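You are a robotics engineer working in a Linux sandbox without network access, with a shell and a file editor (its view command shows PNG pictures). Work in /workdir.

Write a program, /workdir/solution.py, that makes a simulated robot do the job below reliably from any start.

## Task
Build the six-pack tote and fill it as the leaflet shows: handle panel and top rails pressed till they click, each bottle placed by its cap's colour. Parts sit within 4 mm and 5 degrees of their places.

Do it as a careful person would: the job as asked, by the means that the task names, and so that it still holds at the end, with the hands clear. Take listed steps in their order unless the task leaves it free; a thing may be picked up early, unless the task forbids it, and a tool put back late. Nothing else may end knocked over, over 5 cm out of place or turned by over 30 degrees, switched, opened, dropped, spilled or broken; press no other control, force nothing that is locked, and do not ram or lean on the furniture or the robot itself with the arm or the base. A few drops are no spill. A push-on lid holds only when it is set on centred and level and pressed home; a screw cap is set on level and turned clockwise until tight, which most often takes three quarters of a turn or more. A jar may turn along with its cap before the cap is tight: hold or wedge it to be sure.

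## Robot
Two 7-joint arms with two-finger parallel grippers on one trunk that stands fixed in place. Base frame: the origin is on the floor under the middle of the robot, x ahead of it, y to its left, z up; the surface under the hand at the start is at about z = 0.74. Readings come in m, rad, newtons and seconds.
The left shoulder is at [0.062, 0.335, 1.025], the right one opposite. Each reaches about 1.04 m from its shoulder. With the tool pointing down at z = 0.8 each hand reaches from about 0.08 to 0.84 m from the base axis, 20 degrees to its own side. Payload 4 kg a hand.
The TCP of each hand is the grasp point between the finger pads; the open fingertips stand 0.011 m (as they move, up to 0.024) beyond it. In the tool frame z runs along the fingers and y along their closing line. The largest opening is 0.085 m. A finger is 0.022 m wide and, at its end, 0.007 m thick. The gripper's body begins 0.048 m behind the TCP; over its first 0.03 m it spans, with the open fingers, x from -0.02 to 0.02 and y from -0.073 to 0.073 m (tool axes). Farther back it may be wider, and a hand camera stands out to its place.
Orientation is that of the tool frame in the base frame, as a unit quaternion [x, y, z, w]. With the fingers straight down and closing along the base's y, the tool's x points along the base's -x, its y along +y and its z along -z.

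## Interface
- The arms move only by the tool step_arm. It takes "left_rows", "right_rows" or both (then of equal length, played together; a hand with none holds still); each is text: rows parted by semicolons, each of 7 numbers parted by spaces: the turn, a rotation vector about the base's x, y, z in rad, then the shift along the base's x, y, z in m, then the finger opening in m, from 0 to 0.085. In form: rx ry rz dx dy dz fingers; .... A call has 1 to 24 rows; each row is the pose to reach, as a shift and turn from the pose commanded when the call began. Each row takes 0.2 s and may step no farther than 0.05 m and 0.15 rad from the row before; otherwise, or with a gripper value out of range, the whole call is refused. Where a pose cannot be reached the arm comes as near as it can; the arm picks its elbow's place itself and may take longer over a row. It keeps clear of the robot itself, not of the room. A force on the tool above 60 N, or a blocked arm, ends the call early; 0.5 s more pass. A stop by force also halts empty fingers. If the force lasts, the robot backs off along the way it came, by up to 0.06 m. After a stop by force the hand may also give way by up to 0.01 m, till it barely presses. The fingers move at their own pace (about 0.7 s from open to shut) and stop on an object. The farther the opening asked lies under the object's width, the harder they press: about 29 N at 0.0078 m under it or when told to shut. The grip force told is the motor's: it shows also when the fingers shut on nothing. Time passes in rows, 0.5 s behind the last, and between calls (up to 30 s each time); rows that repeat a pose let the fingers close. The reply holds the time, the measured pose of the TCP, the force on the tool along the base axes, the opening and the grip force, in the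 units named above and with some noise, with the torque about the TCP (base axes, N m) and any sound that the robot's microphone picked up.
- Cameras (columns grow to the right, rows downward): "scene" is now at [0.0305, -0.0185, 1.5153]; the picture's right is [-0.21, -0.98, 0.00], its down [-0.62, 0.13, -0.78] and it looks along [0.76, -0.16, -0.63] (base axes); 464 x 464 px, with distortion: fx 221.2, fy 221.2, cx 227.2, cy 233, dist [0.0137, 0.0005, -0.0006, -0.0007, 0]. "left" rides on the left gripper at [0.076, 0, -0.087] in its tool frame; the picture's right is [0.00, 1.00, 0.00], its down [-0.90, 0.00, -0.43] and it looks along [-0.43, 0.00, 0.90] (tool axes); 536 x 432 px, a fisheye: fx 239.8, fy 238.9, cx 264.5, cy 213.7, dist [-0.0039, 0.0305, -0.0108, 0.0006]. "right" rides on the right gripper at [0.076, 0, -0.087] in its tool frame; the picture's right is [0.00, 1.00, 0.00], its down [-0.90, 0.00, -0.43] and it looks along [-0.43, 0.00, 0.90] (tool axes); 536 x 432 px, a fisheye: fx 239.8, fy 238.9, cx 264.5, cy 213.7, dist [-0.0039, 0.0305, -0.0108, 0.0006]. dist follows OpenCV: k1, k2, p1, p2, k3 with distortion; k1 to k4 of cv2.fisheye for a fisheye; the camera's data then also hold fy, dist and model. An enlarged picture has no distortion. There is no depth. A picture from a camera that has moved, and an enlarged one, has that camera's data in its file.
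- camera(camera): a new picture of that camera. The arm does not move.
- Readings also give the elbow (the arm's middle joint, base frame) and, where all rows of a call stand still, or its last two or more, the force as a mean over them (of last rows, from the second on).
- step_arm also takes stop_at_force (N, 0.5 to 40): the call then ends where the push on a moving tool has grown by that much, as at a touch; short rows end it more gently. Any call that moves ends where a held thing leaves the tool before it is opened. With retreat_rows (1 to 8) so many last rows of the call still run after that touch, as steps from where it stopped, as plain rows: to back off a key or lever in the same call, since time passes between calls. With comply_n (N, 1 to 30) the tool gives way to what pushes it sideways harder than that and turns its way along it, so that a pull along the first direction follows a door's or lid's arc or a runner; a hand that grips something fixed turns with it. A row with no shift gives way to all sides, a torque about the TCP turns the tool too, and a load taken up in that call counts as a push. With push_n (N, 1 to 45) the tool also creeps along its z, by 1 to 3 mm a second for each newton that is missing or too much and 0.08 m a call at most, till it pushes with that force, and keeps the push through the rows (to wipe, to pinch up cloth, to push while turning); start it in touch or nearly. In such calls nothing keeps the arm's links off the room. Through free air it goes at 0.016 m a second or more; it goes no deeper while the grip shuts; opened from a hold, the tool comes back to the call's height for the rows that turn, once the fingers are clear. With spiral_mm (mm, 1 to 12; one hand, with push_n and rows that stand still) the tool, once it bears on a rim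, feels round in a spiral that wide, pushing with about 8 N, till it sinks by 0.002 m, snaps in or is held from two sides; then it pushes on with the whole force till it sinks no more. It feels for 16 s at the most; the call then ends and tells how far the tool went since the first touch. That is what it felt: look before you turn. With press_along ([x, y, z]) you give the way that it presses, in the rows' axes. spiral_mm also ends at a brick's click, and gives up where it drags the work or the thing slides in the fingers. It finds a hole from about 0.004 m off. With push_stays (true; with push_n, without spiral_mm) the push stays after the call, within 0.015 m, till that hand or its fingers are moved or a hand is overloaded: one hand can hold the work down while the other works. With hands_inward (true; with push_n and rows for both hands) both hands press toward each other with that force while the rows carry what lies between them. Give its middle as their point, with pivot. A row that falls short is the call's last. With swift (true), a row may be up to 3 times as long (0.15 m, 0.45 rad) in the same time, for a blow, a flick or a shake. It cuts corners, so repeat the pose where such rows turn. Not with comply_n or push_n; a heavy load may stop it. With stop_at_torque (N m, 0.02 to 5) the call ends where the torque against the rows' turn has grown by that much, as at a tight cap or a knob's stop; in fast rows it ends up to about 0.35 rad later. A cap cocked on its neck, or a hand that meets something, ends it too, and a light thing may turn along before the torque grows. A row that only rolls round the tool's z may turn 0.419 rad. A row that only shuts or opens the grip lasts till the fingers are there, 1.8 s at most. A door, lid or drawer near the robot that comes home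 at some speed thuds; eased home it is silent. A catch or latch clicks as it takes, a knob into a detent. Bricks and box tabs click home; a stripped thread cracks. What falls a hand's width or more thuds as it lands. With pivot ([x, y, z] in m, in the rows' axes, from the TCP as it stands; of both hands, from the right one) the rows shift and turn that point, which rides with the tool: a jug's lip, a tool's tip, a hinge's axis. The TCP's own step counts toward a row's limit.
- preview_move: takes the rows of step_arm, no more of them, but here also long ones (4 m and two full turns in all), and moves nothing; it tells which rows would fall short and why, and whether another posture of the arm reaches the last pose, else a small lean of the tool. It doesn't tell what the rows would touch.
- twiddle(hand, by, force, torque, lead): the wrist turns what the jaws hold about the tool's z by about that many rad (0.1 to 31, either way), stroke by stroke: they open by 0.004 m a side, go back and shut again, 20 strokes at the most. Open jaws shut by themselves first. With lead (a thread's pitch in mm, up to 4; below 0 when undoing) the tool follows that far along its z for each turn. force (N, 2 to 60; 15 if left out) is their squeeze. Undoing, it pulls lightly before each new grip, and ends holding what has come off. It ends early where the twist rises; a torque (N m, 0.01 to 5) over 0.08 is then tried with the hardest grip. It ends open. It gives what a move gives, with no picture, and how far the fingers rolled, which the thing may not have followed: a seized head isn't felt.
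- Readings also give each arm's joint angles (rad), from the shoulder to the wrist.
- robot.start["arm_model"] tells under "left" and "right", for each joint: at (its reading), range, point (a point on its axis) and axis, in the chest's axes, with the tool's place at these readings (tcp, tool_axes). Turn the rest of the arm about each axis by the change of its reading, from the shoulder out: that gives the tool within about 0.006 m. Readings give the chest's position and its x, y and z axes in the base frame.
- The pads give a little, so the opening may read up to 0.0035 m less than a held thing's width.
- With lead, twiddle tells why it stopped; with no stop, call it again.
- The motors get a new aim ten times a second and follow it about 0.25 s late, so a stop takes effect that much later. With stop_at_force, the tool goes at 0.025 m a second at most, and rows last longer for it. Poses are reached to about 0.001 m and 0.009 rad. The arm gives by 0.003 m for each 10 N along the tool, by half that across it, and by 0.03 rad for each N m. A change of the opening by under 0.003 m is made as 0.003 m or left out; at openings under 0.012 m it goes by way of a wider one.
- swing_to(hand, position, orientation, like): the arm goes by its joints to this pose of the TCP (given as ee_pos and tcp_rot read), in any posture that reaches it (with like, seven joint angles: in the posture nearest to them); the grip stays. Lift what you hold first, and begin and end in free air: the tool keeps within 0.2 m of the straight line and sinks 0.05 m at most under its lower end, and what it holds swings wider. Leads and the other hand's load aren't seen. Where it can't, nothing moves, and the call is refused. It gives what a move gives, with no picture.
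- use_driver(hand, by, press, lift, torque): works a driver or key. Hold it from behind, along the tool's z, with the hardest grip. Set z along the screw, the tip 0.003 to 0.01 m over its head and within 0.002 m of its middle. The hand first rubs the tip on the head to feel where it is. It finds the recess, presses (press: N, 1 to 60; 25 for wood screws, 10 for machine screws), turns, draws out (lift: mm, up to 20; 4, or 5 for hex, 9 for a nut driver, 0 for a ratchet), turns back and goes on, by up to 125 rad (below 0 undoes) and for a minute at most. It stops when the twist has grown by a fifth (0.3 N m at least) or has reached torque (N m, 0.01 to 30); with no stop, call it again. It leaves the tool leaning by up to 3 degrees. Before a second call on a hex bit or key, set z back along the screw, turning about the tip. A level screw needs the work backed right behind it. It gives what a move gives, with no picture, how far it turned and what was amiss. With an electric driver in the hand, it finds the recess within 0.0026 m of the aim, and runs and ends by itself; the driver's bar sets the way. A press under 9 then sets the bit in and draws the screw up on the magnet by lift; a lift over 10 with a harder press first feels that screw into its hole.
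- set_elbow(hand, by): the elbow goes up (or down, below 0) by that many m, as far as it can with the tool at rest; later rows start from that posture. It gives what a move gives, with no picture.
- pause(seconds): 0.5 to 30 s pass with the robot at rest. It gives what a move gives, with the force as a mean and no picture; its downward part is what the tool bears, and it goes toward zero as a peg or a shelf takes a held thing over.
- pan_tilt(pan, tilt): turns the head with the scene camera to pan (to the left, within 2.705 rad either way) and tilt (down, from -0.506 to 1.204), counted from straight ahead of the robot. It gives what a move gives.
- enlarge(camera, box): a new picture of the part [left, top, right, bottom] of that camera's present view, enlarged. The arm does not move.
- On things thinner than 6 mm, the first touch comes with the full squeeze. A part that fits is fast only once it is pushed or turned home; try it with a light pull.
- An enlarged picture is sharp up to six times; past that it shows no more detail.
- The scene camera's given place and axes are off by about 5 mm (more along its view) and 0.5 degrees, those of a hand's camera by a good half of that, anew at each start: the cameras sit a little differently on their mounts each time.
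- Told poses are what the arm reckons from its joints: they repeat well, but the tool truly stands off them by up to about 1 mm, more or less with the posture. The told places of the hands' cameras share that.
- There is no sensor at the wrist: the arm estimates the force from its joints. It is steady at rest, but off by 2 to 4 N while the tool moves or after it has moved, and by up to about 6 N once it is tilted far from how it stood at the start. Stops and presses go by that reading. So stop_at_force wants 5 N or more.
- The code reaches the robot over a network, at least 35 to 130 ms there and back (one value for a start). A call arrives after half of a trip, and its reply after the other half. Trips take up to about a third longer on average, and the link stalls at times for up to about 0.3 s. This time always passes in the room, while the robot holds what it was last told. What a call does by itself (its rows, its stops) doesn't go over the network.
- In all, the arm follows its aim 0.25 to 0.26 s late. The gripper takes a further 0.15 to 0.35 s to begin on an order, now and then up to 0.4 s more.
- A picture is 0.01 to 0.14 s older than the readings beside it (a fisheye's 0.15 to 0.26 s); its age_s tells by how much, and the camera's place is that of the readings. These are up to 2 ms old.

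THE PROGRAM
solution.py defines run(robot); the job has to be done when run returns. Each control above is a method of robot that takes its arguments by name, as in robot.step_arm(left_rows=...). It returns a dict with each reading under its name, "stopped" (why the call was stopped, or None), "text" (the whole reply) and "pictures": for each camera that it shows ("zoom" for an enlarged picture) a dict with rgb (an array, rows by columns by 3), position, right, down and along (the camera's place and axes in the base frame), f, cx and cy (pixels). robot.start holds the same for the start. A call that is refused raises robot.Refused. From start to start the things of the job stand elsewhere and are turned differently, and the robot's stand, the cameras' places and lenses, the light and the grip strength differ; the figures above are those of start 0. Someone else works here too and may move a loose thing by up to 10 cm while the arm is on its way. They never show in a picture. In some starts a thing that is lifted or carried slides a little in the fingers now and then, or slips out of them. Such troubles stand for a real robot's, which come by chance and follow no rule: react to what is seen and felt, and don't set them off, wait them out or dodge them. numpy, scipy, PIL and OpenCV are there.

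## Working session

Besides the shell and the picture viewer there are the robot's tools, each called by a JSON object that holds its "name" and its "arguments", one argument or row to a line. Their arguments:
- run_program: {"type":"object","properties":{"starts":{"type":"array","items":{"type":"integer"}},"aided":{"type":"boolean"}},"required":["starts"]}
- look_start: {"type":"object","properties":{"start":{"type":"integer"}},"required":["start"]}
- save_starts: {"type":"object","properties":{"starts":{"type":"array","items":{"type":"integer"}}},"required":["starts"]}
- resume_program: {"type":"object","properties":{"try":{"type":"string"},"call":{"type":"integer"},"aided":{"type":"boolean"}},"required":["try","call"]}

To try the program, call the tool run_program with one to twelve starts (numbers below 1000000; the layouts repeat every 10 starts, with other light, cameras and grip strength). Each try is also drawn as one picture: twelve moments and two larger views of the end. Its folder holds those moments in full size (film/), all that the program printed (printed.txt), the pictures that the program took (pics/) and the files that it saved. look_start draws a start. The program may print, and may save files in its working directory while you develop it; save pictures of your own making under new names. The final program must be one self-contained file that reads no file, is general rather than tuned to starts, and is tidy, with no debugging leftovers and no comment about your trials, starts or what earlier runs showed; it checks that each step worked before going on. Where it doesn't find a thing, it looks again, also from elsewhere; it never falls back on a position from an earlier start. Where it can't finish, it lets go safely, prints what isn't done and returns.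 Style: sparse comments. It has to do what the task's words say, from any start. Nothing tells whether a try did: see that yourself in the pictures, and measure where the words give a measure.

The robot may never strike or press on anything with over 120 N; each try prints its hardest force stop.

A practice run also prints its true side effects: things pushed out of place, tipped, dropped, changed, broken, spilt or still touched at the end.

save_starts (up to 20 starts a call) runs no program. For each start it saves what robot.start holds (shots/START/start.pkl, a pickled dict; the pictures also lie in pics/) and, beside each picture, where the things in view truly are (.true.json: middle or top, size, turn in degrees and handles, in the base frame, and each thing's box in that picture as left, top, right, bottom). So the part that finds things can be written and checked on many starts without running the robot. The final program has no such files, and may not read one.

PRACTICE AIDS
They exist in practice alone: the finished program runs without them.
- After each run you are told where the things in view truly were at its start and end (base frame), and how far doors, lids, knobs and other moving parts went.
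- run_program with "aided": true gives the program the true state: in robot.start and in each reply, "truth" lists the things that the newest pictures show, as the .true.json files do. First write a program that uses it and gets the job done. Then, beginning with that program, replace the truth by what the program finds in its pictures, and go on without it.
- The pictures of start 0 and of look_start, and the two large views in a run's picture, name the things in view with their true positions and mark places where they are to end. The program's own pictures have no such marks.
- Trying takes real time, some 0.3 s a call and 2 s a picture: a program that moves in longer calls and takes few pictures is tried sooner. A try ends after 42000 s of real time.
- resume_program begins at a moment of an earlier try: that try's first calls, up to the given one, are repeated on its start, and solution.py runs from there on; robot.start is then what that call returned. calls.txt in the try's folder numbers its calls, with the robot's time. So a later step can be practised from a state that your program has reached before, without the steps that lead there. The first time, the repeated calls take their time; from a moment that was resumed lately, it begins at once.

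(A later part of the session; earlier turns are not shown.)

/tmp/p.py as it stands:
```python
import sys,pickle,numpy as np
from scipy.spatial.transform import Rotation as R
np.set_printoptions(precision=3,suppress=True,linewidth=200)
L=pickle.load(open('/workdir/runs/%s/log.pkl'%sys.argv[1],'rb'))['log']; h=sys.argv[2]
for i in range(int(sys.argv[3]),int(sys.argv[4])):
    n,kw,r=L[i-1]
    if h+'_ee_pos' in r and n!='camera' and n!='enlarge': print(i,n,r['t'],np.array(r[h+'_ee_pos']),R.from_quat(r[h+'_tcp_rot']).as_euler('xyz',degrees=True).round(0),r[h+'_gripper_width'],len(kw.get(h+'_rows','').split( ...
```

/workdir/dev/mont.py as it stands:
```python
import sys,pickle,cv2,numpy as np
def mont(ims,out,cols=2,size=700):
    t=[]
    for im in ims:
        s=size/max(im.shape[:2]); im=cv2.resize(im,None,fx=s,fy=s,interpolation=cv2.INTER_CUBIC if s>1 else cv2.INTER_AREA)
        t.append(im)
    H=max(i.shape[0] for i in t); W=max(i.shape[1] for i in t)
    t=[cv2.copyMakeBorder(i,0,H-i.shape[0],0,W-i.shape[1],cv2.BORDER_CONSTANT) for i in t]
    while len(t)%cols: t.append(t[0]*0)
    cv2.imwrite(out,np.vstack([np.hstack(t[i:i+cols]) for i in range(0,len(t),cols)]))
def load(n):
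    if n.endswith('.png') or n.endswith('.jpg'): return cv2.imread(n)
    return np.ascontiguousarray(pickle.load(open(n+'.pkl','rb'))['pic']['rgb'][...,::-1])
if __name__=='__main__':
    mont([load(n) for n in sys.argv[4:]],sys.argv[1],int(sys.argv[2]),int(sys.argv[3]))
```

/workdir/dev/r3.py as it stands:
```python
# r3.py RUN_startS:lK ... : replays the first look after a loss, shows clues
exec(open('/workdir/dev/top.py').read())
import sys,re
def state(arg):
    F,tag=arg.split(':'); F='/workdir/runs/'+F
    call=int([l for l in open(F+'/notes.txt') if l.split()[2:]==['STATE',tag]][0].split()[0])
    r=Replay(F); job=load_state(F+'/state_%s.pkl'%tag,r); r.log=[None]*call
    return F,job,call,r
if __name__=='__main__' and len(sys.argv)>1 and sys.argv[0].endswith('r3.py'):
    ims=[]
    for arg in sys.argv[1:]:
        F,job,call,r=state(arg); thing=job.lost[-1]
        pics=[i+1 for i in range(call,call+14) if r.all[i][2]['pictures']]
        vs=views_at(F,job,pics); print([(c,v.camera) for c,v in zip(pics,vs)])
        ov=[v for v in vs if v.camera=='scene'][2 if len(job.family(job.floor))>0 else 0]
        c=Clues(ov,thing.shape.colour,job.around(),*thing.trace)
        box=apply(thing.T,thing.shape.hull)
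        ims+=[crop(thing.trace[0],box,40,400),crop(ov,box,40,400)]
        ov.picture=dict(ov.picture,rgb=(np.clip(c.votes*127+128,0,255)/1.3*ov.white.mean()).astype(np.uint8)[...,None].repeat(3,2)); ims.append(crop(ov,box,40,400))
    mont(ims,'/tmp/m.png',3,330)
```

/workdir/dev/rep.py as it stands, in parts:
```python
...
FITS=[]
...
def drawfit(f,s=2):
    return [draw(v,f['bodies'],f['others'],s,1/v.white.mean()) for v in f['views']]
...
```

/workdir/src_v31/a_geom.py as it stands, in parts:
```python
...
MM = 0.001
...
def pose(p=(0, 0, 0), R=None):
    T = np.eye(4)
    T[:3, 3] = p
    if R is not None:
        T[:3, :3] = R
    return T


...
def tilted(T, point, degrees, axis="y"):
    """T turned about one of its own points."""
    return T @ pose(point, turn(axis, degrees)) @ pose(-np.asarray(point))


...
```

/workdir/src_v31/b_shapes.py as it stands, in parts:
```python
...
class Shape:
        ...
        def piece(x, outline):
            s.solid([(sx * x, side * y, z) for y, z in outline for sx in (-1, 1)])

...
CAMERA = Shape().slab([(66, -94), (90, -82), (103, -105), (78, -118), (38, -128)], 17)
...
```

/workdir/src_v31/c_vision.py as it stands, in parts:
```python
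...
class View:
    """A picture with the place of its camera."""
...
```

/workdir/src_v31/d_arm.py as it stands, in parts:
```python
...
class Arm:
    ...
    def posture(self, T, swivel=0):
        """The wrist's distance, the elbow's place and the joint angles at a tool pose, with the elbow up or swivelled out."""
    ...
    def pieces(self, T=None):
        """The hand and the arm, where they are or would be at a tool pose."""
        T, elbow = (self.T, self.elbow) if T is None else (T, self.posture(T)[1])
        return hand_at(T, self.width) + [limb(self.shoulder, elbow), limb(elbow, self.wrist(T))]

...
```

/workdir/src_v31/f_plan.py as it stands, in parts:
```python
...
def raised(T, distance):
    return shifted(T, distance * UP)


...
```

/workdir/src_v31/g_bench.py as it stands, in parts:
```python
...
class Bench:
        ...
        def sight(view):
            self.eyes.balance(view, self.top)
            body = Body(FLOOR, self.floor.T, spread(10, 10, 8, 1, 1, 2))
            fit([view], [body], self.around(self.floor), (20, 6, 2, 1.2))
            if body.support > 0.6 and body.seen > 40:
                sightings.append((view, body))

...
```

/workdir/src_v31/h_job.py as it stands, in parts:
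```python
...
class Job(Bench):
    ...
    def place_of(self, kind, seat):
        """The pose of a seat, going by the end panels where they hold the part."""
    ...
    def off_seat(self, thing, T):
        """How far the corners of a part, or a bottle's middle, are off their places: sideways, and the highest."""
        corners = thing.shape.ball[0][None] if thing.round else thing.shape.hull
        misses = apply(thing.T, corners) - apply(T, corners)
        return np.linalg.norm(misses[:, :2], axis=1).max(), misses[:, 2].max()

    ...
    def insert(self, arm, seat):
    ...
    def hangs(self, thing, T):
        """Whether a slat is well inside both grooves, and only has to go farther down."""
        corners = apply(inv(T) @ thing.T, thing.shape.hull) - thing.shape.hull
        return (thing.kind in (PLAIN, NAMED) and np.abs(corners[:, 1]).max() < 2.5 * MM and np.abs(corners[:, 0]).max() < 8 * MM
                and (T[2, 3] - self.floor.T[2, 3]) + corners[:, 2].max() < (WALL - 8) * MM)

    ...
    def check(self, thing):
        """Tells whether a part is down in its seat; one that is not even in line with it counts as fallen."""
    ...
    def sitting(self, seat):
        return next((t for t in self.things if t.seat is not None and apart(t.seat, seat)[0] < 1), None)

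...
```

```bash
cd /workdir; cat src/e_eyes.py; cat dev/rep.py; sed -n 1,400p src/c_vision.py | sed -n '/^class View/,/^def search/p' | head -260
```

```text
# ---------------------------------------------------------------- cameras

class Eyes:
    def __init__(self, robot, arms):
        self.robot, self.arms = robot, arms
        self.lens = {name: View(picture, name) for name, picture in robot.start["pictures"].items()}
        self.riding = {name: inv(arm.T) @ self.lens[name].told for name, arm in arms.items()}
        self.mount = {name: np.zeros(6) for name in self.lens}
        self.white = {name: np.ones(3) for name in self.lens}

    def place(self, camera):
        told = self.arms[camera].T @ self.riding[camera] if camera in self.arms else self.lens[camera].told
        return nudged(told, self.mount[camera])

    def look(self, camera, points=None, margin=0.01):
        """A new picture, enlarged round the points if there are any."""
        lens, box = self.lens[camera], None
        if points is not None:
            local = apply(inv(self.place(camera)), points)
            pixels = lens.pixels(local)
            pixels = pixels[lens.inside(pixels, -20)]
            if len(pixels) > 1:
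                rim = margin * lens.f[0] / np.median(np.linalg.norm(local, axis=1))
                size = np.clip(((np.ptp(pixels, axis=0) + 2 * rim) / lens.size).max(), 1 / 6, 1) * lens.size
                corner = np.clip((pixels.min(0) + pixels.max(0) - size) / 2, 0, lens.size - size)
                if camera == "scene" or size[0] < 0.62 * lens.size[0]:
                    box = [int(x) for x in (*corner, *(corner + size))]
        if box:
            picture = self.robot.enlarge(camera=camera, box=box)["pictures"]["zoom"]
        else:
            picture = self.robot.camera(camera=camera)["pictures"][camera]
            self.lens[camera] = View(picture, camera)
        blockers = [piece for name, arm in self.arms.items() for piece in arm.pieces()
                    if name != camera or piece[0] is not CAMERA]
        return View(picture, camera, self.mount[camera], self.white[camera], blockers)

    def balance(self, view, points):
        """Evens out a camera's brightness and colour cast by the table top under these points."""
        pixels = view.project(points)
        rgb = view.colours(pixels[view.inside(pixels)])
        rgb = rgb[(rgb[:, 2] > 1.05 * rgb[:, 0]) & (rgb[:, 2] > 40)]
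        if len(rgb) > 30:
            gain = np.median(rgb, 0) / (96, 118, 127)
            view.white = self.white[view.camera] = gain.mean() * np.clip(gain / gain.mean(), 0.85, 1.15)

    def calibrate(self, sightings, T):
        """Finds how the cameras sit, and the pose of a body near T, from fits of it in single views."""
        cameras = sorted({view.camera for view, _ in sightings})
        doubt = np.concatenate([spread(30, 30, 0.6, 0.05, 0.05, 5)] + [
            spread(5, 5, 9, 0.6, 0.6, 0.6) if c == "scene" else spread(2, 2, 5, 0.3, 0.3, 0.3) for c in cameras])

        def misses(x):
            nudges = (x * doubt).reshape(-1, 6)
            return np.concatenate([x] + [
                offset(nudged(T, nudges[0]), nudged(view.told, nudges[1 + cameras.index(view.camera)]) @ inv(view.T) @ body.T)
                / np.hypot(body.error, spread(0.4, 0.4, 0.4, 0.1, 0.1, 0.1)) for view, body in sightings])

        nudges = (least_squares(misses, np.zeros(len(doubt)), loss="soft_l1", f_scale=2).x * doubt).reshape(-1, 6)
        self.mount.update(zip(cameras, nudges[1:]))
        return nudged(T, nudges[0])


# replay harness: exec(open('dev/rep.py').read()); robot=Replay('runs/..'); then call job code
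exec(open('/workdir/dev/off.py').read())
exec(open('/workdir/dev/head.py').read())
import os
class Done(BaseException): pass
class Replay:
    class Refused(Exception): pass
    def __init__(self,folder,upto=1e9):
        d=pickle.load(open(folder+'/log.pkl','rb')); self.start,self.all=d['start'],d['log']; self.log=[]; self.t=0; self.upto=upto
        self.files=[f for f in sorted(glob.glob(folder+'/pics/*.png'),key=lambda f:int(os.path.basename(f).split('_')[0])) if not os.path.basename(f).startswith('000')]
        k=max(len(self.files)-sum(len(r['pictures']) for _,_,r in self.all),0); self.file_of={}
        for i,(n,kw,r) in enumerate(self.all):
            for c in r['pictures']:
                self.file_of[i,c]=self.files[k] if k<len(self.files) else None; k+=1
        _rec[0]=self
    def pic(self,i):
        c,p=list(self.all[i][2]['pictures'].items())[0]; return dict(p,rgb=cv2.imread(self.file_of[i,c])[...,::-1].copy())
    def __getattr__(self,name):
        def call(**kw):
            i=len(self.log)
            if i>=min(len(self.all),self.upto): raise Done()
            n,k,r=self.all[i]
            if n!=name: print('DIVERGED at',i,n,name); raise Done()
            self.log.append(n); self.t=r.get('t',self.t); r=dict(r); r['pictures']={c:self.pic(i) for c in r['pictures']}
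            return r
        return call
FITS=[]
_fit=fit
def fit(views,bodies,others=(),*a,**k):
    pre=[b.T.copy() for b in bodies]; vpre=[v.T.copy() for v in views]; r=_fit(views,bodies,others,*a,**k)
    FITS.append(dict(call=len(_rec[0].log),views=views,bodies=[Body(b.pieces,b.T,b.doubt) for b in bodies],pre=pre,vpre=vpre,others=list(others),a=a,k=k,support=[(round(float(b.support),2),b.seen) for b in bodies])); del FITS[:-14]
    return r
def drawfit(f,s=2):
    return [draw(v,f['bodies'],f['others'],s,1/v.white.mean()) for v in f['views']]
exec(open('/workdir/dev/m1.py').read())
class View:
    """A picture with the place of its camera."""

    def __init__(self, picture, camera, mount=np.zeros(6), white=np.ones(3), blockers=()):
        self.picture, self.camera, self.white, self.blockers = picture, camera, white, list(blockers)
        axes = np.array([picture["right"], picture["down"], picture["along"]]).T
        self.told = pose(picture["position"], Rotation.from_matrix(axes).as_matrix())
        self.T = nudged(self.told, mount)
        self.f = np.array([picture["f"], picture.get("fy", picture["f"])])
        self.centre = np.array([picture["cx"], picture["cy"]])
        self.image = cv2.GaussianBlur(picture["rgb"].astype(np.float32), (0, 0), 0.6)
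        self.size = np.array(self.image.shape[1::-1])

    def pixels(self, local):
        x, y, z = np.moveaxis(local, -1, 0)
        model, k = self.picture.get("model"), self.picture.get("dist")
        if model == "fisheye":
            r = np.hypot(x, y) + 1e-12
            t = np.arctan2(r, z)
            scale = t * (1 + k[0] * t ** 2 + k[1] * t ** 4 + k[2] * t ** 6 + k[3] * t ** 8) / r
            scale = np.where(t < 1.05, scale, 1e3 / r)
        else:
            scale = 1 / np.maximum(z, 1e-4)
            if model == "radial":
                r2 = np.minimum((x * x + y * y) * scale ** 2, 9)
                scale = scale * (1 + k[0] * r2 + k[1] * r2 ** 2)
        return np.stack([x * scale, y * scale], -1) * self.f + self.centre

    def project(self, points):
        return self.pixels(apply(inv(self.T), points))

    def rays(self, pixels):
        xy = (np.asarray(pixels, float) - self.centre) / self.f
        if self.picture.get("model") == "fisheye":
            slopes = np.tan(np.linspace(1e-6, 1.04, 100))
            marks = (self.pixels(np.c_[slopes, 0 * slopes, np.ones(100)])[:, 0] - self.centre[0]) / self.f[0]
            xy *= np.interp(np.linalg.norm(xy, axis=-1, keepdims=True), marks, slopes / marks)
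        return unit(np.concatenate([xy, np.ones_like(xy[..., :1])], -1) @ self.T[:3, :3].T)

    def inside(self, pixels, margin=3):
        return ((pixels > margin) & (pixels < self.size - 1 - margin)).all(-1)

    def colours(self, pixels, image=None):
        grid = pixels.reshape(len(pixels), -1, 2).astype(np.float32)
        image = self.image if image is None else image
        out = np.concatenate([cv2.remap(image, part, None, cv2.INTER_LINEAR, borderMode=cv2.BORDER_REPLICATE)
                              for part in np.array_split(grid, len(grid) // 30000 + 1)])
        return out.reshape(pixels.shape[:-1] + image.shape[2:])

    def likeness(self, rgb, colour):
        """From 0 to 1, how much these pixel values look like a material; where red is at its limit, it may be redder."""
        r, g, b = np.moveaxis(np.log(np.maximum(rgb, 0) / self.white + 4), -1, 0)
        out = np.ones(rgb.shape[:-1], np.float32)
        beyond = np.clip((rgb[..., 0] - 242) / 50, 0, 0.2), 0, 0
        for value, more, (rise, top, end, fall) in zip((r - g, g - b, (r + g + b) / 3), beyond, COLOURS.get(colour, ())):
            out *= np.clip(np.minimum((value + more - rise) / (top - rise), (fall - value) / (fall - end)), 0, 1)
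        return out

    def cover(self, pieces):
        """The pixels on which these pieces lie."""
        mask = np.zeros(self.image.shape[:2], np.uint8)
        for shape, T in pieces:
            for corners in shape.corners:
                pixels = self.project(apply(T, corners))
                pixels = pixels[(np.abs(pixels) < 5000).all(1)]
                if len(pixels) > 2:
                    cv2.fillConvexPoly(mask, cv2.convexHull(pixels.round().astype(np.int32)), 1)
        return mask > 0


class Body:
    """Shapes that move as one, with a pose and how far that may be off."""

    def __init__(self, pieces, T, doubt=None):
        self.pieces = [(pieces, np.eye(4))] if isinstance(pieces, Shape) else pieces
        self.T, self.doubt = T.copy(), doubt
        self.support, self.seen, self.error = 0.0, 0, doubt

    def placed(self, T=None):
        return [(shape, (self.T if T is None else T) @ t) for shape, t in self.pieces]

    def corners(self):
        return np.vstack([apply(T, shape.hull) for shape, T in self.placed()])


def round_samples(shape, eye):
    """Points on the outline and the rims of a label or a cap; glass mirrors too much to be of use."""
    rows = []
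    if shape.colour not in (None, "glass"):
        (r0, z0), (r1, z1) = shape.profile
        slope = (r1 - r0) / (z1 - z0)
        for z in np.arange(z0 + 4 * MM, z1 - 3 * MM, 4 * MM):
            r = r0 + slope * (z - z0)
            cosine = (r + slope * (eye[2] - z)) / np.hypot(eye[0], eye[1])
            if abs(cosine) < 0.9:
                for a in np.arctan2(eye[1], eye[0]) + np.arccos(cosine) * np.array([-1, 1]):
                    out = about(2, a)[:, 0]
                    rows.append([r * out + z * UP, unit(slope * out + UP), -out])
        for (r, z, way), a in product(((r0, z0, 1), (r1, z1, -1)), np.arange(30) * np.pi / 15):
            out = about(2, a)[:, 0]
            point = r * out + z * UP
            if unit(out - slope * UP) @ unit(eye - point) > 0.15:
                rows.append([point, np.cross(UP, out), way * unit(slope * out + UP)])
            elif shape.colour == "cap" and way < 0 and unit(eye - point)[2] > 0.15:
                rows.append([point, np.cross(UP, out), -out])
    return np.array(rows).reshape(-1, 3, 3).transpose(1, 0, 2)


def outline_samples(shape, T, view, spacing):
    """Points on the edges of a shape that face the camera: place, direction, and the way into the shape."""
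    eye = apply(inv(T), view.T[:3, 3])
    if shape.profile is not None:
        points, along, inward = round_samples(shape, eye)
        return apply(T, points), along @ T[:3, :3].T, inward @ T[:3, :3].T
    a, b, first, second = np.array(shape.edges).transpose(1, 0, 2)
    sight = unit(eye - (a + b) / 2)
    facing = np.maximum((first * sight).sum(1), (second * sight).sum(1)) > 0.02
    a, b, inward = a[facing], b[facing], -unit(first + second)[facing]
    length = np.linalg.norm(view.project(apply(T, a)) - view.project(apply(T, b)), axis=1)
    count = np.minimum(np.minimum(length / spacing, np.linalg.norm(b - a, axis=1) / (2 * MM)) + 0.5, 40).astype(int)
    index = np.repeat(np.arange(len(a)), count)
    share = (np.arange(len(index)) - np.repeat(np.cumsum(count) - count, count) + 0.5) / count[index]
    points = a[index] + (0.03 + 0.94 * share[:, None]) * (b - a)[index]
    return apply(T, points), unit(b - a)[index] @ T[:3, :3].T, inward[index] @ T[:3, :3].T


class Edges:
    """The visible edge points of a body in a view, and the steps in the picture near each."""
    STEP, PEAKS = 0.5, 6

    def __init__(self, body, view, obstacles, reach, spacing):
        found = [(*outline_samples(shape, T, view, spacing), shape.colour) for shape, T in body.placed()]
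        points, along, inward = (np.vstack([f[i] for f in found]) for i in range(3))
        colour = np.concatenate([[str(f[3])] * len(f[0]) for f in found])
        eye = view.T[:3, 3]
        keep = view.inside(view.project(points), 5)
        keep[keep] = ~hidden(eye, points[keep] - 0.5 * MM * inward[keep], obstacles, -0.4 * MM)
        keep[keep] = ~hidden(eye, points[keep], view.blockers, 2.5 * MM)
        self.points, along, inward, colour = points[keep], along[keep], inward[keep], colour[keep]
        self.body, self.view, self.count = body, view, int(keep.sum())
        if not self.count:
            return
        self.pixels = view.project(self.points)
        tangent = unit(view.project(self.points + 1e-4 * along) - self.pixels)
        self.normal = tangent[:, ::-1] * (1, -1)
        self.normal *= np.where(((view.project(self.points + 1e-4 * inward) - self.pixels) * self.normal).sum(1) > 0,
                                -1, 1)[:, None]
        pull = np.stack([((view.project(self.points + 1e-5 * e) - self.pixels) * self.normal).sum(1) / 1e-5
                         for e in np.eye(3)], 1)
        self.scale = np.linalg.norm(pull, axis=1) * MM
        self.by_body, self.by_view = self.lever(pull, body.T), -self.lever(pull, view.T)
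        self.find_steps(tangent, colour, min(reach * np.median(self.scale) + 3, 45))

    def lever(self, pull, T):
        return np.c_[pull @ T[:3, :3], np.cross(self.points - T[:3, 3], pull) @ T[:3, :3]]

    def find_steps(self, tangent, colour, reach):
        marks = np.arange(-int(reach / self.STEP) - 4, int(reach / self.STEP) + 5) * self.STEP
        line = self.pixels[:, None] + marks[:, None] * self.normal[:, None]
        rgb = np.mean([self.view.colours(line + s * tangent[:, None]) for s in (-2, -1, 0, 1, 2)], 0)
        rise = np.linalg.norm(rgb[:, 2:] - rgb[:, :-2], axis=2)
        left, middle, right = rise[:, 2:-4], rise[:, 3:-3], rise[:, 4:-2]
        place = marks[4:-4] + self.STEP * (left - right) / np.minimum(2 * (left + right - 2 * middle), -1e-6)
        strength = np.maximum(middle / (rgb[:, 4:-4].mean(2) + 40) - 0.015, 0)
        strength = strength / (strength + 0.06) * ((middle > left) & (middle >= right))
        for name in set(colour):
            rows = colour == name
            likeness = np.maximum(self.view.likeness(rgb[rows, :-8], name), self.view.likeness(rgb[rows, 2:-6], name))
            strength[rows] *= np.interp(likeness, (0, 1), (0.4 if name in CAPS else 0.1, 1))
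        best = np.argsort(-strength, axis=1)[:, :self.PEAKS]
        self.strength = np.take_along_axis(strength, best, 1)
        self.steps = np.where(self.strength > 0, np.take_along_axis(place, best, 1), 1e3)


def fit(views, bodies, others=(), reach=(4.0, 1.5, 1.0), view_doubt=None, spacing=7.0):
    """Moves the bodies (and, given a doubt, the cameras) till their edges lie on those in the views.

    Each entry of reach is one round and tells how far, in mm, it searches.
    """
    movers = list(bodies) + (list(views) if view_doubt is not None else [])
    doubt = np.concatenate([b.doubt for b in bodies] + [view_doubt] * (len(movers) - len(bodies)))
    first = [m.T.copy() for m in movers]
    rng = np.random.default_rng(0)
    for distance in reach:
        obstacles = [piece for b in bodies for piece in b.placed()] + list(others)
        sets = [Edges(b, v, obstacles, distance, spacing * (1.5 if distance > 3 else 1)) for v in views for b in bodies]
        sets = [e for e in sets if e.count]
        if not sets:
            break
        J = np.zeros((sum(e.count for e in sets), len(doubt)))
        owner = np.concatenate([[bodies.index(e.body)] * e.count for e in sets])
        row = 0
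        for e in sets:
            for mover, block in ((e.body, e.by_body), (e.view, e.by_view)):
                if mover in movers:
                    J[row:row + e.count, 6 * movers.index(mover):][:, :6] = block
            row += e.count
        J *= doubt
        steps, strength, scale = (np.concatenate([getattr(e, key) for e in sets]) for key in ("steps", "strength", "scale"))
        fine = np.hypot(0.6, 0.3 * scale)
        moved = np.concatenate([offset(a, m.T) for a, m in zip(first, movers)]) / doubt

        def score(x, blur):
            near = strength * np.exp(-0.5 * ((steps - (J @ x)[:, None]) / blur[:, None]) ** 2)
            return near.max(1).sum() - 2 * np.sum((x + moved) ** 2)

        def climb(x, blurs):
            for blur in blurs:
                for _ in range(3):
                    miss = steps - (J @ x)[:, None]
                    near = strength ** 2 * np.exp(-0.5 * (miss / blur[:, None]) ** 2)
                    near /= near.sum(1, keepdims=True) + 0.1
                    weight = 0.25 * near.sum(1) / blur ** 2
                    H = J.T @ (J * weight[:, None]) + np.eye(len(x))
                    x = x + np.linalg.solve(H, J.T @ (0.25 * (near * miss).sum(1) / blur ** 2) - x - moved)
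            return x, H

        wide = np.hypot(fine, 0.25 * distance * scale)
        starts = [np.zeros(len(doubt))]
        if distance > 2:
            guesses = rng.normal(size=(600, len(doubt)))
            guesses *= np.minimum(1, distance * rng.uniform(0.3, 1, 600) / np.abs(guesses @ J.T / scale).max(1))[:, None]
            starts += sorted(guesses, key=lambda x: -score(x, wide))[:8]
        results = [climb(x, (wide, (wide + fine) / 2, fine)) for x in starts] + [climb(starts[0], (fine, fine))]
        x, H = max(results, key=lambda r: score(r[0], fine))
        error = np.sqrt(np.diag(np.linalg.inv(H))) * doubt
        hit = (np.minimum(strength / 0.4, 1) * (np.abs(steps - (J @ x)[:, None]) < 1.5 * fine[:, None])).max(1)
        for i, mover in enumerate(movers):
            mover.T = nudged(mover.T, (x * doubt)[6 * i:6 * i + 6])
            if i < len(bodies):
                mover.seen, mover.error = int((owner == i).sum()), error[6 * i:6 * i + 6]
                mover.support = hit[owner == i].sum() / max(mover.seen, 1)
    return bodies


def stencil(pieces, view, count):
    """Points that a view shows of some pieces, by colour, and a fringe of points beside them."""
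    local = apply(inv(view.T), np.vstack([apply(T, shape.hull) for shape, T in pieces]))
    depth = local[:, 2].mean()
    across = local[:, :2] / np.maximum(local[:, 2:], 0.3 * depth) * depth
    low, high = across.min(0) - 0.015, across.max(0) + 0.015
    step = np.sqrt(np.prod(high - low) / 3000)
    u, v = np.meshgrid(np.arange(low[0], high[0], step), np.arange(low[1], high[1], step))
    eye, through = view.T[:3, 3], apply(view.T, np.c_[u.ravel(), v.ravel(), np.full(u.size, depth)])
    share, which = cast(eye, through, pieces)
    on = which >= 0
    distance = cv2.distanceTransform((~on).reshape(u.shape).astype(np.uint8), cv2.DIST_L2, 3).ravel() * step
    rng = np.random.default_rng(0)
    picks, fringe = rng.permutation(np.flatnonzero(on))[:count], (distance > 0.003) & (distance < 0.012)
    colours = np.array([str(shape.colour) for shape, _ in pieces])[which[picks]]
    points = eye + share[picks, None] * (through[picks] - eye)
    return {c: points[colours == c] for c in sorted(set(colours)) if c in COLOURS}, rng.permutation(through[fringe])[:count // 2]


def search(body, view, places, yaws, others=()):
```

```bash
cd /workdir; cat dev/top.py; cat dev/off.py | head -40; cat > dev/fake.py <<'E'
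# pictures of a tidy run, played to a state of a dev run
import sys,json; sys.path.insert(0,'/workdir/dev')
from r3 import *
def picture(f):
    p=json.load(open(f+'.json')); p['rgb']=cv2.imread(f+'.png')[...,::-1].copy(); return p
def play(job,files):
    pics=[picture(f) for f in files]
    for f,p in zip(files,pics):
        for name,arm in job.arms.items():
            if f.endswith(name):
                arm.T=arm.aim=View(p,name).told@inv(job.eyes.riding[name]); arm.elbow=arm.posture(arm.T)[1]
    queue=list(pics)
    class R:
        def camera(self,camera): return {'pictures':{camera:queue.pop(0)}}
        def enlarge(self,camera,box): return {'pictures':{'zoom':queue.pop(0)}}
    def look(camera,points=None,margin=0):
        blockers=[piece for name,arm in job.arms.items() for piece in arm.pieces() if name!=camera or piece[0] is not CAMERA]
        return View(queue.pop(0),camera,job.eyes.mount[camera],job.eyes.white[camera],blockers)
    job.eyes.look=look
E
cat > /tmp/t1.py <<'E'
import sys; sys.path.insert(0,'/workdir/dev')
from fake import *
P='/workdir/runs/043_start144/pics/'
for dz,dp,dx in ((0,0,0),(2,0,0),(3,1.5,0),(-1,-1,1),(4,-1.5,-1)):
    F,job,call,r=state('044_start144:8')
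    t=job.sitting(job.steps[7][1]); job.arms['right'].width=0.0131; job.arms['left'].width=0.02
    t.T=tilted(raised(t.T,dz*MM),(0,0,0),dp)@pose((dx*MM,0,0))
    play(job,[P+'575_zoom',P+'576_left',P+'577_right'])
    try: print(job.check(t))
    except Trouble as e: print('TROUBLE',e)
    if not dz: mont(drawfit(FITS[-1]),'/tmp/m.png',3,600)
E
python3 /tmp/t1.py 2>&1 | cut -c1-200
```

```text
exec(open('/workdir/dev/rep.py').read())
COL={'wood':(120,180,220),'green':(60,140,40),'rack':(40,70,110),'paper':(230,230,230),'red':(40,40,220),'yellow':(0,220,240),'blue':(220,90,30),'glass':(20,40,60),'None':(150,150,150)}
def top(pieces,rim=None,s=560,extra=()):
    im=np.full((int(.85*s),int(1.5*s),3),255,np.uint8)
    P=lambda p:np.round(np.c_[(0.62-np.asarray(p)[:,1])*s,(1.2-np.asarray(p)[:,0])*s]).astype(np.int32)
    if rim is not None: cv2.fillConvexPoly(im,P(rim),(200,190,170))
    for x in np.arange(.4,1.21,.1): cv2.line(im,(0,int((1.2-x)*s)),(im.shape[1],int((1.2-x)*s)),(220,220,220)); cv2.putText(im,'%.1f'%x,(0,int((1.2-x)*s)),0,.4,0)
    for y in np.arange(-.8,.61,.1): cv2.line(im,(int((.62-y)*s),0),(int((.62-y)*s),im.shape[0]),(220,220,220)); cv2.putText(im,'%.1f'%y,(int((.62-y)*s),im.shape[0]-3),0,.35,0)
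    L=[(apply(T,c),sh.colour) for sh,T in pieces for c in sh.corners]
    for c,col in sorted(L,key=lambda l:l[0][:,2].max()):
        h=cv2.convexHull(P(c)); cv2.fillConvexPoly(im,h,COL.get(str(col),(150,150,150))); cv2.polylines(im,[h],True,(0,0,0),1)
    return im
class Stub:
    def __init__(self,start): self.start=start
def world(folder,cls=None):
    w=pickle.load(open(folder+'/world.pkl','rb')); st=pickle.load(open(folder+'/log.pkl','rb'))['start']
    b=(cls or Bench)(Stub(st)); b.rim,b.height=w['rim'],w['height']
    b.table=Shape().solid([(*c/MM,z) for c in b.rim for z in (-40,0)])
    kinds={k.name:k for k in [END_PANEL,CROSS_DIVIDER,HANDLE_PANEL,PLAIN,NAMED,TOP_RAIL,*BOTTLES.values()]}
    shapes={'floor':FLOOR,'leaflet':LEAFLET,'panel rack':PANEL_RACK,'slat rack':SLAT_RACK}
    b.things=[part(kinds[n],T) if n in kinds else Thing(n,shapes[n],T) for n,T,_ in w['things']]
    for t,(_,_,i) in zip(b.things,w['things']): t.base=None if i is None else b.things[i]
    b.floor,b.leaflet=b.things[:2]
    g=grid(np.array([.8,0]),.96,.012); g=np.c_[g,np.full(len(g),b.height)]; b.top=g[b.on_table(g,.01)]
    for a in b.arms.values(): a.T=a.aim=a.rest; a.elbow=a.posture(a.T)[1]
    return b
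def views_at(folder,job,calls):
    r=Replay(folder); out=[]
    for c in calls:
        n,kw,rep=r.all[c-1]
        if not rep['pictures']: continue
        for i in range(c-1,-1,-1):
            if 'left_ee_pos' in r.all[i][2]:
                for a in job.arms.values(): l,a.load=a.load,None; a.read(r.all[i][2]); a.load=l
                break
        cam=kw['camera']
        bl=[p for name,a in job.arms.items() for p in a.pieces() if name!=cam or p[0] is not CAMERA]
        out.append(View(r.pic(c-1),cam,job.eyes.mount[cam],job.eyes.white[cam],bl))
    return out
def crop(v,pts,m=14,size=600,marks=()):
    p=v.project(pts); c=p.mean(0); h=np.ptp(p,axis=0).max()/2+m; s=size/2/h
    M=np.array([[s,0,size/2-s*c[0]],[0,s,size/2-s*c[1]]])
    im=cv2.warpAffine(np.clip(v.picture['rgb'][...,::-1]*1.3/v.white.mean(),0,255).astype(np.uint8),M,(size,size),flags=cv2.INTER_CUBIC)
    for q in marks:
        u=v.project(q)@M[:,:2].T+M[:,2]
        for x in u: cv2.circle(im,tuple(np.round(x).astype(int)),2,(0,255,0),-1)
    return im
import pickle,glob,time
for f in sorted(glob.glob(__import__('os').environ.get('SRC','/workdir/src')+'/[a-y]_*.py')): exec(compile(open(f).read(),f,'exec'))
exec(open('/workdir/dev/mont.py').read().split("if __name__")[0])
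np.set_printoptions(precision=3,suppress=True,linewidth=200)
def L(n): return pickle.load(open(n+'.pkl','rb'))
def tool(d,h): return pose(d['state'][h+'_ee_pos'],Rotation.from_quat(d['state'][h+'_tcp_rot']).as_matrix())
def V(n,mount=np.zeros(6)):
    d=L(n); bl=[(gripper_shape(int(1000*d["state"][h+"_gripper_width"])),tool(d,h)) for h in HANDS]
    v=View(d['pic'],d['cam'],mount,blockers=bl); v.d=d; return v
def draw(view,bodies,others=(),s=2,gain=1.2):
    im=cv2.resize(np.clip(view.picture['rgb'][...,::-1]*gain,0,255).astype(np.uint8),None,fx=s,fy=s,interpolation=cv2.INTER_CUBIC)
    obs=[p for b in bodies for p in b.placed()]+list(others)
    for b in bodies:
        e=Edges(b,view,obs,1.5,7)
        if not e.count: continue
        ok=((np.abs(e.steps)<1.5*np.hypot(.6,.3*e.scale)[:,None])*e.strength).max(1)>.25
        for p,o in zip(e.pixels,ok): cv2.circle(im,tuple(np.round(((p+.5)*s-.5)*8).astype(int)),10,(0,255,0) if o else (0,0,255),-1,cv2.LINE_AA,3)
    return im
def residuals(views,body,others=(),minn=3):
    """per model edge: mean outward residual in mm"""
    for shape,T in body.placed():
        E=np.array(shape.edges); out={}
        for v in views:
            e=Edges(body,v,body.placed()+list(others),1.5,4)
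            if not e.count: continue
            P=apply(inv(T),e.points)
            w=e.strength*np.exp(-.5*(e.steps/(1.0*e.scale[:,None]))**2); k=w.argmax(1); r=e.steps[np.arange(e.count),k]/e.scale; ok=w.max(1)>.25
            for i,(a,b,n1,n2) in enumerate(E):
                t=np.clip((P-a)@(b-a)/np.sum((b-a)**2),0,1); on=(np.linalg.norm(a+t[:,None]*(b-a)-P,axis=1)<1e-5)&ok
                if on.sum()>=minn: out.setdefault(i,[]).append('%+.2f(%d)'%(np.median(r[on]),on.sum()))
        for i in sorted(out): print(np.round(E[i,0]/MM,1),np.round(E[i,1]/MM,1),' '.join(out[i]))
def show(T): return '[%.1f %.1f %.1f] rpy %s'%(*(T[:3,3]/MM),np.round(Rotation.from_matrix(T[:3,:3]).as_euler('xyz',degrees=True),2))
 581    0 sight 0.88 1625 0.80 115 [ 0.59 -0.36  0.01 -0.01 -0.01 -0.05] [-0.    0.43 -0.62  0.1  -0.13 -0.09]
 581    0 CHECK name slat [-0.42 -0.15 -0.64  0.09 -0.13 -0.04]
True
 581    0 sight 0.88 1623 0.80 115 [ 0.61 -0.35  0.04 -0.01 -0.01 -0.05] [ 0.    0.38 -2.3   0.14 -0.2  -0.1 ]
 581    0 CHECK name slat [-0.42 -0.23 -0.35  0.13 -0.19 -0.05]
True
 581    0 sight 0.88 1623 0.79 115 [ 0.61 -0.35  0.05 -0.   -0.01 -0.05] [ 0.    0.46 -3.46  0.22 -1.45 -0.05]
 581    0 CHECK name slat [-0.51 -0.15 -0.52  0.21  0.06  0.  ]
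True
 581    0 sight 0.88 1623 0.80 113 [ 0.58 -0.36  0.   -0.01 -0.01 -0.05] [-0.    0.4   0.34  0.09  0.75 -0.12]
 581    0 CHECK name slat [ 0.58 -0.17 -0.66  0.08 -0.24 -0.07]
True
 581    0 sight 0.88 1620 0.82 115 [ 0.62 -0.37  0.03 -0.01 -0.01 -0.05] [-0.    0.33 -2.23  0.07 -0.19 -0.08]
 581    0 CHECK name slat [-1.38 -0.29  1.7   0.06 -1.69 -0.03]
False
```

```bash
cd /workdir; cat > /tmp/t2.py <<'E'
import sys; sys.path.insert(0,'/workdir/dev')
from fake import *
P='/workdir/runs/043_start144/pics/'
for dz,dp,dx in ((0,0,0),(1,0,-1),(-1,0.5,1),(0,-0.5,-2),(0,0,2)):
    print('---',dz,dp,dx)
    F,job,call,r=state('044_start144:8')
    t=job.sitting(job.steps[7][1]); arm=job.arms['right']; arm.width=0.0061; job.arms['left'].width=0.02
    seat=t.seat; t.base=t.seat=None
    goal=job.place_of(t.kind,seat)
    t.T=tilted(raised(goal,dz*MM),(0,0,0),dp)@pose((dx*MM,0,0))
    play(job,[P+'570_zoom',P+'571_left',P+'572_right'])
    arm.load=t; arm.hold=inv(arm.T)@t.T
    print(job.sight(t,goal,8,arm), np.array(job.off_seat(t,job.place_of(t.kind,seat)))/MM, job.hangs(t,goal))
    if not (dz or dp or dx): ims=drawfit(FITS[-1])
    arm.load=None; arm.width=0.0131; t.base,t.seat=job.floor,seat
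    play(job,[P+'575_zoom',P+'576_left',P+'577_right'])
    try: print(job.check(t))
    except Trouble as e: print('TROUBLE',e)
    if not (dz or dp or dx): mont(ims+drawfit(FITS[-1]),'/tmp/m.png',3,520)
E
python3 /tmp/t2.py 2>&1 | cut -c1-200
```

```text
--- 0 0 0
 581    0 sight 0.87 1413 0.87 73 [ 0.22  0.16  0.05 -0.03 -0.01 -0.09] [ 0.    0.53 -0.34  0.07  0.07 -0.28]
True [ 0.77 -0.37] True
 581    0 sight 0.87 1628 0.78 115 [ 0.42 -0.61  0.    0.   -0.01  0.04] [ 0.    0.   -0.22  0.29 -0.03  0.14]
 581    0 marks [39. 36. 36. 22. 19.] 0
 581    0 marks [51. 47. 46. 46. 44.] 0
 581    0 match name slat 0.86 124 [667.2 -183.8 803.3|-0.30 -0.05 -94.23]
 581    0 sight 0.88 1627 0.78 114 [ 0.35 -0.57  0.01  0.   -0.01  0.04] [ 0.    0.04  0.07  0.18  0.05 -0.01]
 581    0 CHECK name slat [-0.72 -0.17 -0.83 -0.09 -0.08 -0.01]
True
--- 1 0 -1
 581    0 sight 0.87 1413 0.87 76 [ 0.23  0.15  0.05 -0.03 -0.01 -0.09] [ 0.    0.52 -1.27  0.07  0.05 -0.29]
True [ 1.18 -0.31] True
 581    0 sight 0.87 1627 0.76 118 [ 0.42 -0.61  0.01  0.   -0.01  0.04] [ 0.   -0.02 -0.26  0.31 -0.01  0.13]
 581    0 marks [41. 37. 36. 35. 20.] 5
 581    0 marks [54. 51. 49. 49. 47.] 3
 581    0 match name slat 0.86 133 [668.2 -168.8 804.7|-0.20 -1.18 -94.32]
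 581    0 sight 0.87 1625 0.79 116 [ 0.35 -0.55  0.    0.   -0.    0.04] [ 0.2   0.07 -0.02  0.17  0.09  0.02]
 581    0 CHECK name slat [-15.3   -0.23   0.47   0.    -1.17  -0.07]
TROUBLE the name slat does not sit in its place
--- -1 0.5 1
 581    0 sight 0.87 1413 0.88 71 [ 0.27  0.15  0.05 -0.03 -0.01 -0.09] [-0.    0.46  0.74  0.1  -0.44 -0.35]
True [ 1.68 -0.3 ] True
 581    0 sight 0.88 1625 0.79 112 [ 0.37 -0.61  0.01  0.   -0.01  0.04] [ 0.    0.08 -0.41  0.26 -0.04  0.21]
 581    0 CHECK name slat [ 0.57  0.08 -0.76  0.45 -0.1  -0.03]
True
--- 0 -0.5 -2
 581    0 sight 0.87 1413 0.87 76 [ 0.29  0.16  0.05 -0.03 -0.01 -0.08] [ 0.    0.45 -0.07  0.08  0.45 -0.36]
True [ 2.29 -0.14] True
 581    0 sight 0.88 1626 0.77 116 [ 0.36 -0.62  0.01  0.   -0.01  0.04] [ 0.   -0.   -0.48  0.26  0.04  0.17]
 581    0 marks [41. 40. 36. 26. 19.] 0
 581    0 marks [53. 49. 47. 46. 44.] 0
 581    0 match name slat 0.86 128 [667.3 -181.6 803.3|-0.23 -0.03 -94.27]
 581    0 sight 0.87 1625 0.77 117 [ 0.29 -0.57  0.01  0.   -0.01  0.04] [ 0.    0.04  0.04  0.15  0.04 -0.02]
 581    0 CHECK name slat [-2.99 -0.23 -0.85 -0.04 -0.07 -0.06]
True
--- 0 0 2
 581    0 sight 0.87 1413 0.93 71 [ 0.27  0.16  0.05 -0.03 -0.01 -0.09] [ 0.    0.47 -0.2   0.08  0.03 -0.32]
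True [ 2.25 -0.29] True
 581    0 sight 0.87 1626 0.82 112 [ 0.4  -0.61  0.01  0.   -0.01  0.04] [ 0.   -0.11 -0.42  0.09 -0.06  0.1 ]
 581    0 CHECK name slat [ 1.22 -0.08 -0.82  0.26 -0.09 -0.07]
True
```

```bash
cd /workdir; sed -n '/^def gap/,/^def [a-z]/p' src/b_shapes.py; python3 /tmp/p.py 044_start142 left 130 200; sed -n 17,42p runs/044_start142/notes.txt | cut -c1-160
```

```text
def gap(moving, standing, most=0.03):
    """About how far two sets of pieces stay apart, up to most."""
    least, (lows, highs) = most, boxes(standing)
    for a, low, high in zip(moving, *boxes(moving)):
        for i in np.flatnonzero(((low < highs + least) & (lows < high + least)).all(1)):
            for (wired, A), (solid, B) in ((a, standing[i]), (standing[i], a)):
                points = apply(inv(B) @ A, wired.wires)
                points = points[((points > solid.box[0] - max(least, 0)) & (points < solid.box[-1] + max(least, 0))).all(1)]
                for planes in solid.solids if len(points) else ():
                    least = min(least, (points @ planes[:, :3].T + planes[:, 3]).max(1).min())
    return least


def leeway(points, way, pieces):
132 step_arm 234.7 [0.662 0.136 0.891] [-180.    0.   -1.] 0.024 2
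133 step_arm 237.1 [0.661 0.135 0.851] [-180.    0.   -1.] 0.024 9
134 step_arm 238.7 [0.661 0.135 0.852] [-180.    0.   -1.] 0.0122 2
135 step_arm 240.4 [0.661 0.135 0.882] [-180.    0.   -1.] 0.0122 5
136 step_arm 243.2 [0.661 0.136 0.953] [-180.    0.   -1.] 0.0122 4
137 step_arm 247.7 [ 0.641 -0.013  0.952] [-180.    0.  -93.] 0.0122 19
138 step_arm 250.7 [ 0.639 -0.012  0.953] [-180.    0. -147.] 0.0122 12
139 step_arm 252.1 [ 0.638 -0.013  0.881] [-180.    0. -147.] 0.0122 4
140 step_arm 254.7 [ 0.636 -0.013  0.881] [-180.    0.  174.] 0.0122 9
141 step_arm 255.6 [ 0.635 -0.013  0.881] [-180.    0.  174.] 0.0122 1
142 step_arm 259.9 [ 0.635 -0.013  0.881] [-180.    0.  174.] 0.0122 1
143 step_arm 263.1 [ 0.635 -0.013  0.881] [-180.    0.  174.] 0.0122 1
144 set_elbow 264.5 [ 0.636 -0.013  0.881] [-180.    0.  174.] 0.0122 1
145 step_arm 265.4 [ 0.635 -0.013  0.881] [-180.    0.  174.] 0.0122 1
149 step_arm 267.6 [ 0.635 -0.013  0.868] [180.  -1. 174.] 0.0122 5
150 step_arm 269.2 [ 0.635 -0.013  0.867] [-180.   -1.  174.] 0.0122 5
151 step_arm 270.8 [ 0.634 -0.013  0.868] [-180.   -1.  174.] 0.0122 5
152 step_arm 272.5 [ 0.634 -0.013  0.867] [-180.   -1.  174.] 0.0122 5
156 step_arm 274.6 [ 0.635 -0.013  0.867] [-180.   -0.  174.] 0.0122 5
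157 step_arm 276.3 [ 0.635 -0.013  0.868] [180.  -0. 174.] 0.0122 5
158 step_arm 277.9 [ 0.635 -0.013  0.867] [-180.   -0.  174.] 0.0122 5
159 step_arm 279.5 [ 0.635 -0.013  0.867] [-180.   -0.  174.] 0.0122 5
160 step_arm 281.2 [ 0.634 -0.013  0.853] [-180.   -0.  174.] 0.0122 5
164 step_arm 283.1 [ 0.634 -0.013  0.852] [-180.   -0.  174.] 0.0192 2
165 step_arm 285.0 [ 0.634 -0.013  0.898] [-180.   -0.  174.] 0.0192 6
169 step_arm 289.8 [0.472 0.379 1.009] [-180.   -9.  -72.] 0.0192 18
170 step_arm 294.1 [0.47  0.77  1.119] [-180.  -18.   42.] 0.0192 18
171 set_elbow 295.4 [0.47 0.77 1.12] [-180.  -18.   42.] 0.0192 1
172 step_arm 296.2 [0.47 0.77 1.12] [-180.  -18.   42.] 0.0192 1
173 step_arm 299.4 [0.47 0.77 1.12] [-180.  -18.   42.] 0.0192 1
174 step_arm 302.6 [0.47 0.77 1.12] [-180.  -18.   42.] 0.0192 1
175 step_arm 303.4 [0.47 0.77 1.12] [-180.  -18.   42.] 0.0192 1
177 step_arm 305.1 [0.47 0.77 1.12] [-180.  -18.   42.] 0.0243 2
178 swing_to 310.8 [0.578 0.175 1.08 ] [-180.  -40.   -2.] 0.0243 1
179 step_arm 313.4 [0.58  0.176 0.899] [-180.  -40.   -2.] 0.0243 6
182 step_arm 314.9 [0.579 0.175 0.894] [-180.  -40.   -2.] 0.0243 2
183 step_arm 317.3 [0.579 0.175 0.854] [-180.  -40.   -2.] 0.0243 9
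184 step_arm 319.7 [0.579 0.175 0.854] [-180.  -40.   -2.] 0.0122 2
185 step_arm 321.3 [0.578 0.174 0.884] [-180.  -40.   -2.] 0.0122 5
186 step_arm 324.8 [0.578 0.174 0.956] [-180.  -40.   -2.] 0.0122 4
187 step_arm 326.8 [0.561 0.029 0.955] [-180.  -40.   -4.] 0.0122 6
188 set_elbow 329.0 [0.56  0.029 0.956] [-180.  -40.   -4.] 0.0122 1
189 step_arm 330.2 [0.56  0.029 0.991] [-180.  -40.   -4.] 0.0122 3
190 set_elbow 331.6 [0.56  0.029 0.991] [-180.  -40.   -4.] 0.0122 1
191 step_arm 333.8 [ 0.551 -0.044  0.991] [-180.  -40.   -4.] 0.0122 4
192 step_arm 335.6 [ 0.552 -0.043  0.883] [-180.  -40.   -4.] 0.0122 5
193 step_arm 337.6 [ 0.53  -0.219  0.883] [-180.  -40.   -6.] 0.0122 7
194 step_arm 339.2 [ 0.531 -0.219  0.884] [-180.  -40.   -6.] 0.0122 1
195 step_arm 345.7 [ 0.53  -0.219  0.883] [-180.  -40.   -6.] 0.0122 1
199 step_arm 348.3 [ 0.531 -0.219  0.867] [-180.  -40.   -6.] 0.0122 7
 126  224 PLAN end panel left 0.62 [661.7 135.4 851.8|-179.96 -0.01 -1.59] [635.6 -13.1 849.8|179.99 0.00 174.03]
 131  233 approach end panel 0.93 0.94 [-0.04 -0.31  0.13  0.09 -0.04 -0.01]
 134  239 took 12.20 35.50 [-0.17 -0.1  -0.17  0.1  -0.05 -0.22]
 141  256 watch [487.1 21.9 831.7|180.00 -50.00 -20.00]
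 148  265 sight 0.99 390 0.92 162 [-0.41  0.04 -0.01 -0.   -0.01  0.04] [-0.64 -0.03 -2.25  0.04  0.99  0.2 ]
 148  265 room 30.00 0.00
 155  272 sight 1.00 621 0.95 275 [-0.07  0.3   0.01 -0.01 -0.01 -0.  ] [ 0.08 -0.08 -0.45 -0.06 -0.55 -0.1 ]
 160  281 down [-0.2   0.12  0.27 -0.    0.25 -0.25] [-0.1  0.2  2.3]
 163  281 sight 0.99 393 0.93 135 [-0.07 -0.29 -0.01  0.   -0.01 -0.01] [ 0.01 -0.03  0.11 -0.03  0.47  0.08]
 163  281 seat 1.28 1.43
 168  285 sight 0.98 384 0.97 183 [ 0.06  0.08 -0.01  0.   -0.01  0.03] [ 0.19  0.12 -0.59  0.02 -0.26 -0.01]
 168  285 CHECK end panel [-0.86 -0.05 -0.18 -0.01  0.45 -0.21]
 168  285 STATE 1
 176  303 PLAN end panel left 1.34 [578.4 175.2 853.3|-179.90 -40.04 -1.63] [529.2 -219.1 851.1|-179.99 -40.03 -5.92]
 181  313 approach end panel 0.93 0.97 [-0.5  -0.78  0.15  0.07  0.01 -0.04]
 184  320 took 12.20 35.80 [ 0.88 -0.72 -0.05  0.12 -0.16  0.21]
 194  339 watch [690.8 -343.8 904.8|180.00 -35.00 100.00]
 198  346 sight 0.96 432 0.95 224 [ 1.05  0.22  0.04  0.    0.01 -0.1 ] [-0.38 -0.33 -0.21  0.22  0.21 -0.2 ]
 198  346 room 30.00 0.00
 205  353 sight 1.00 564 0.98 450 [-0.18 -0.53 -0.04  0.01  0.    0.05] [ 0.42 -0.04  0.26  0.04 -0.04 -0.05]
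 209  360 down [-0.3  -0.22 -0.17  0.37 -0.01 -0.18] [-1.   0.1  2.5]
 212  360 sight 0.97 583 0.95 202 [-0.15  0.25 -0.   -0.    0.   -0.06] [0.06 0.17 0.37 0.06 0.18 0.18]
 212  360 seat 0.79 0.21
 217  364 sight 0.95 446 0.93 188 [ 0.17  0.17  0.04 -0.    0.01  0.  ] [-0.05  0.11 -0.2  -0.22 -0.03  0.33]
 217  364 CHECK end panel [-0.5  -0.01 -0.3   0.22  0.13  0.39]
 217  364 STATE 2
```

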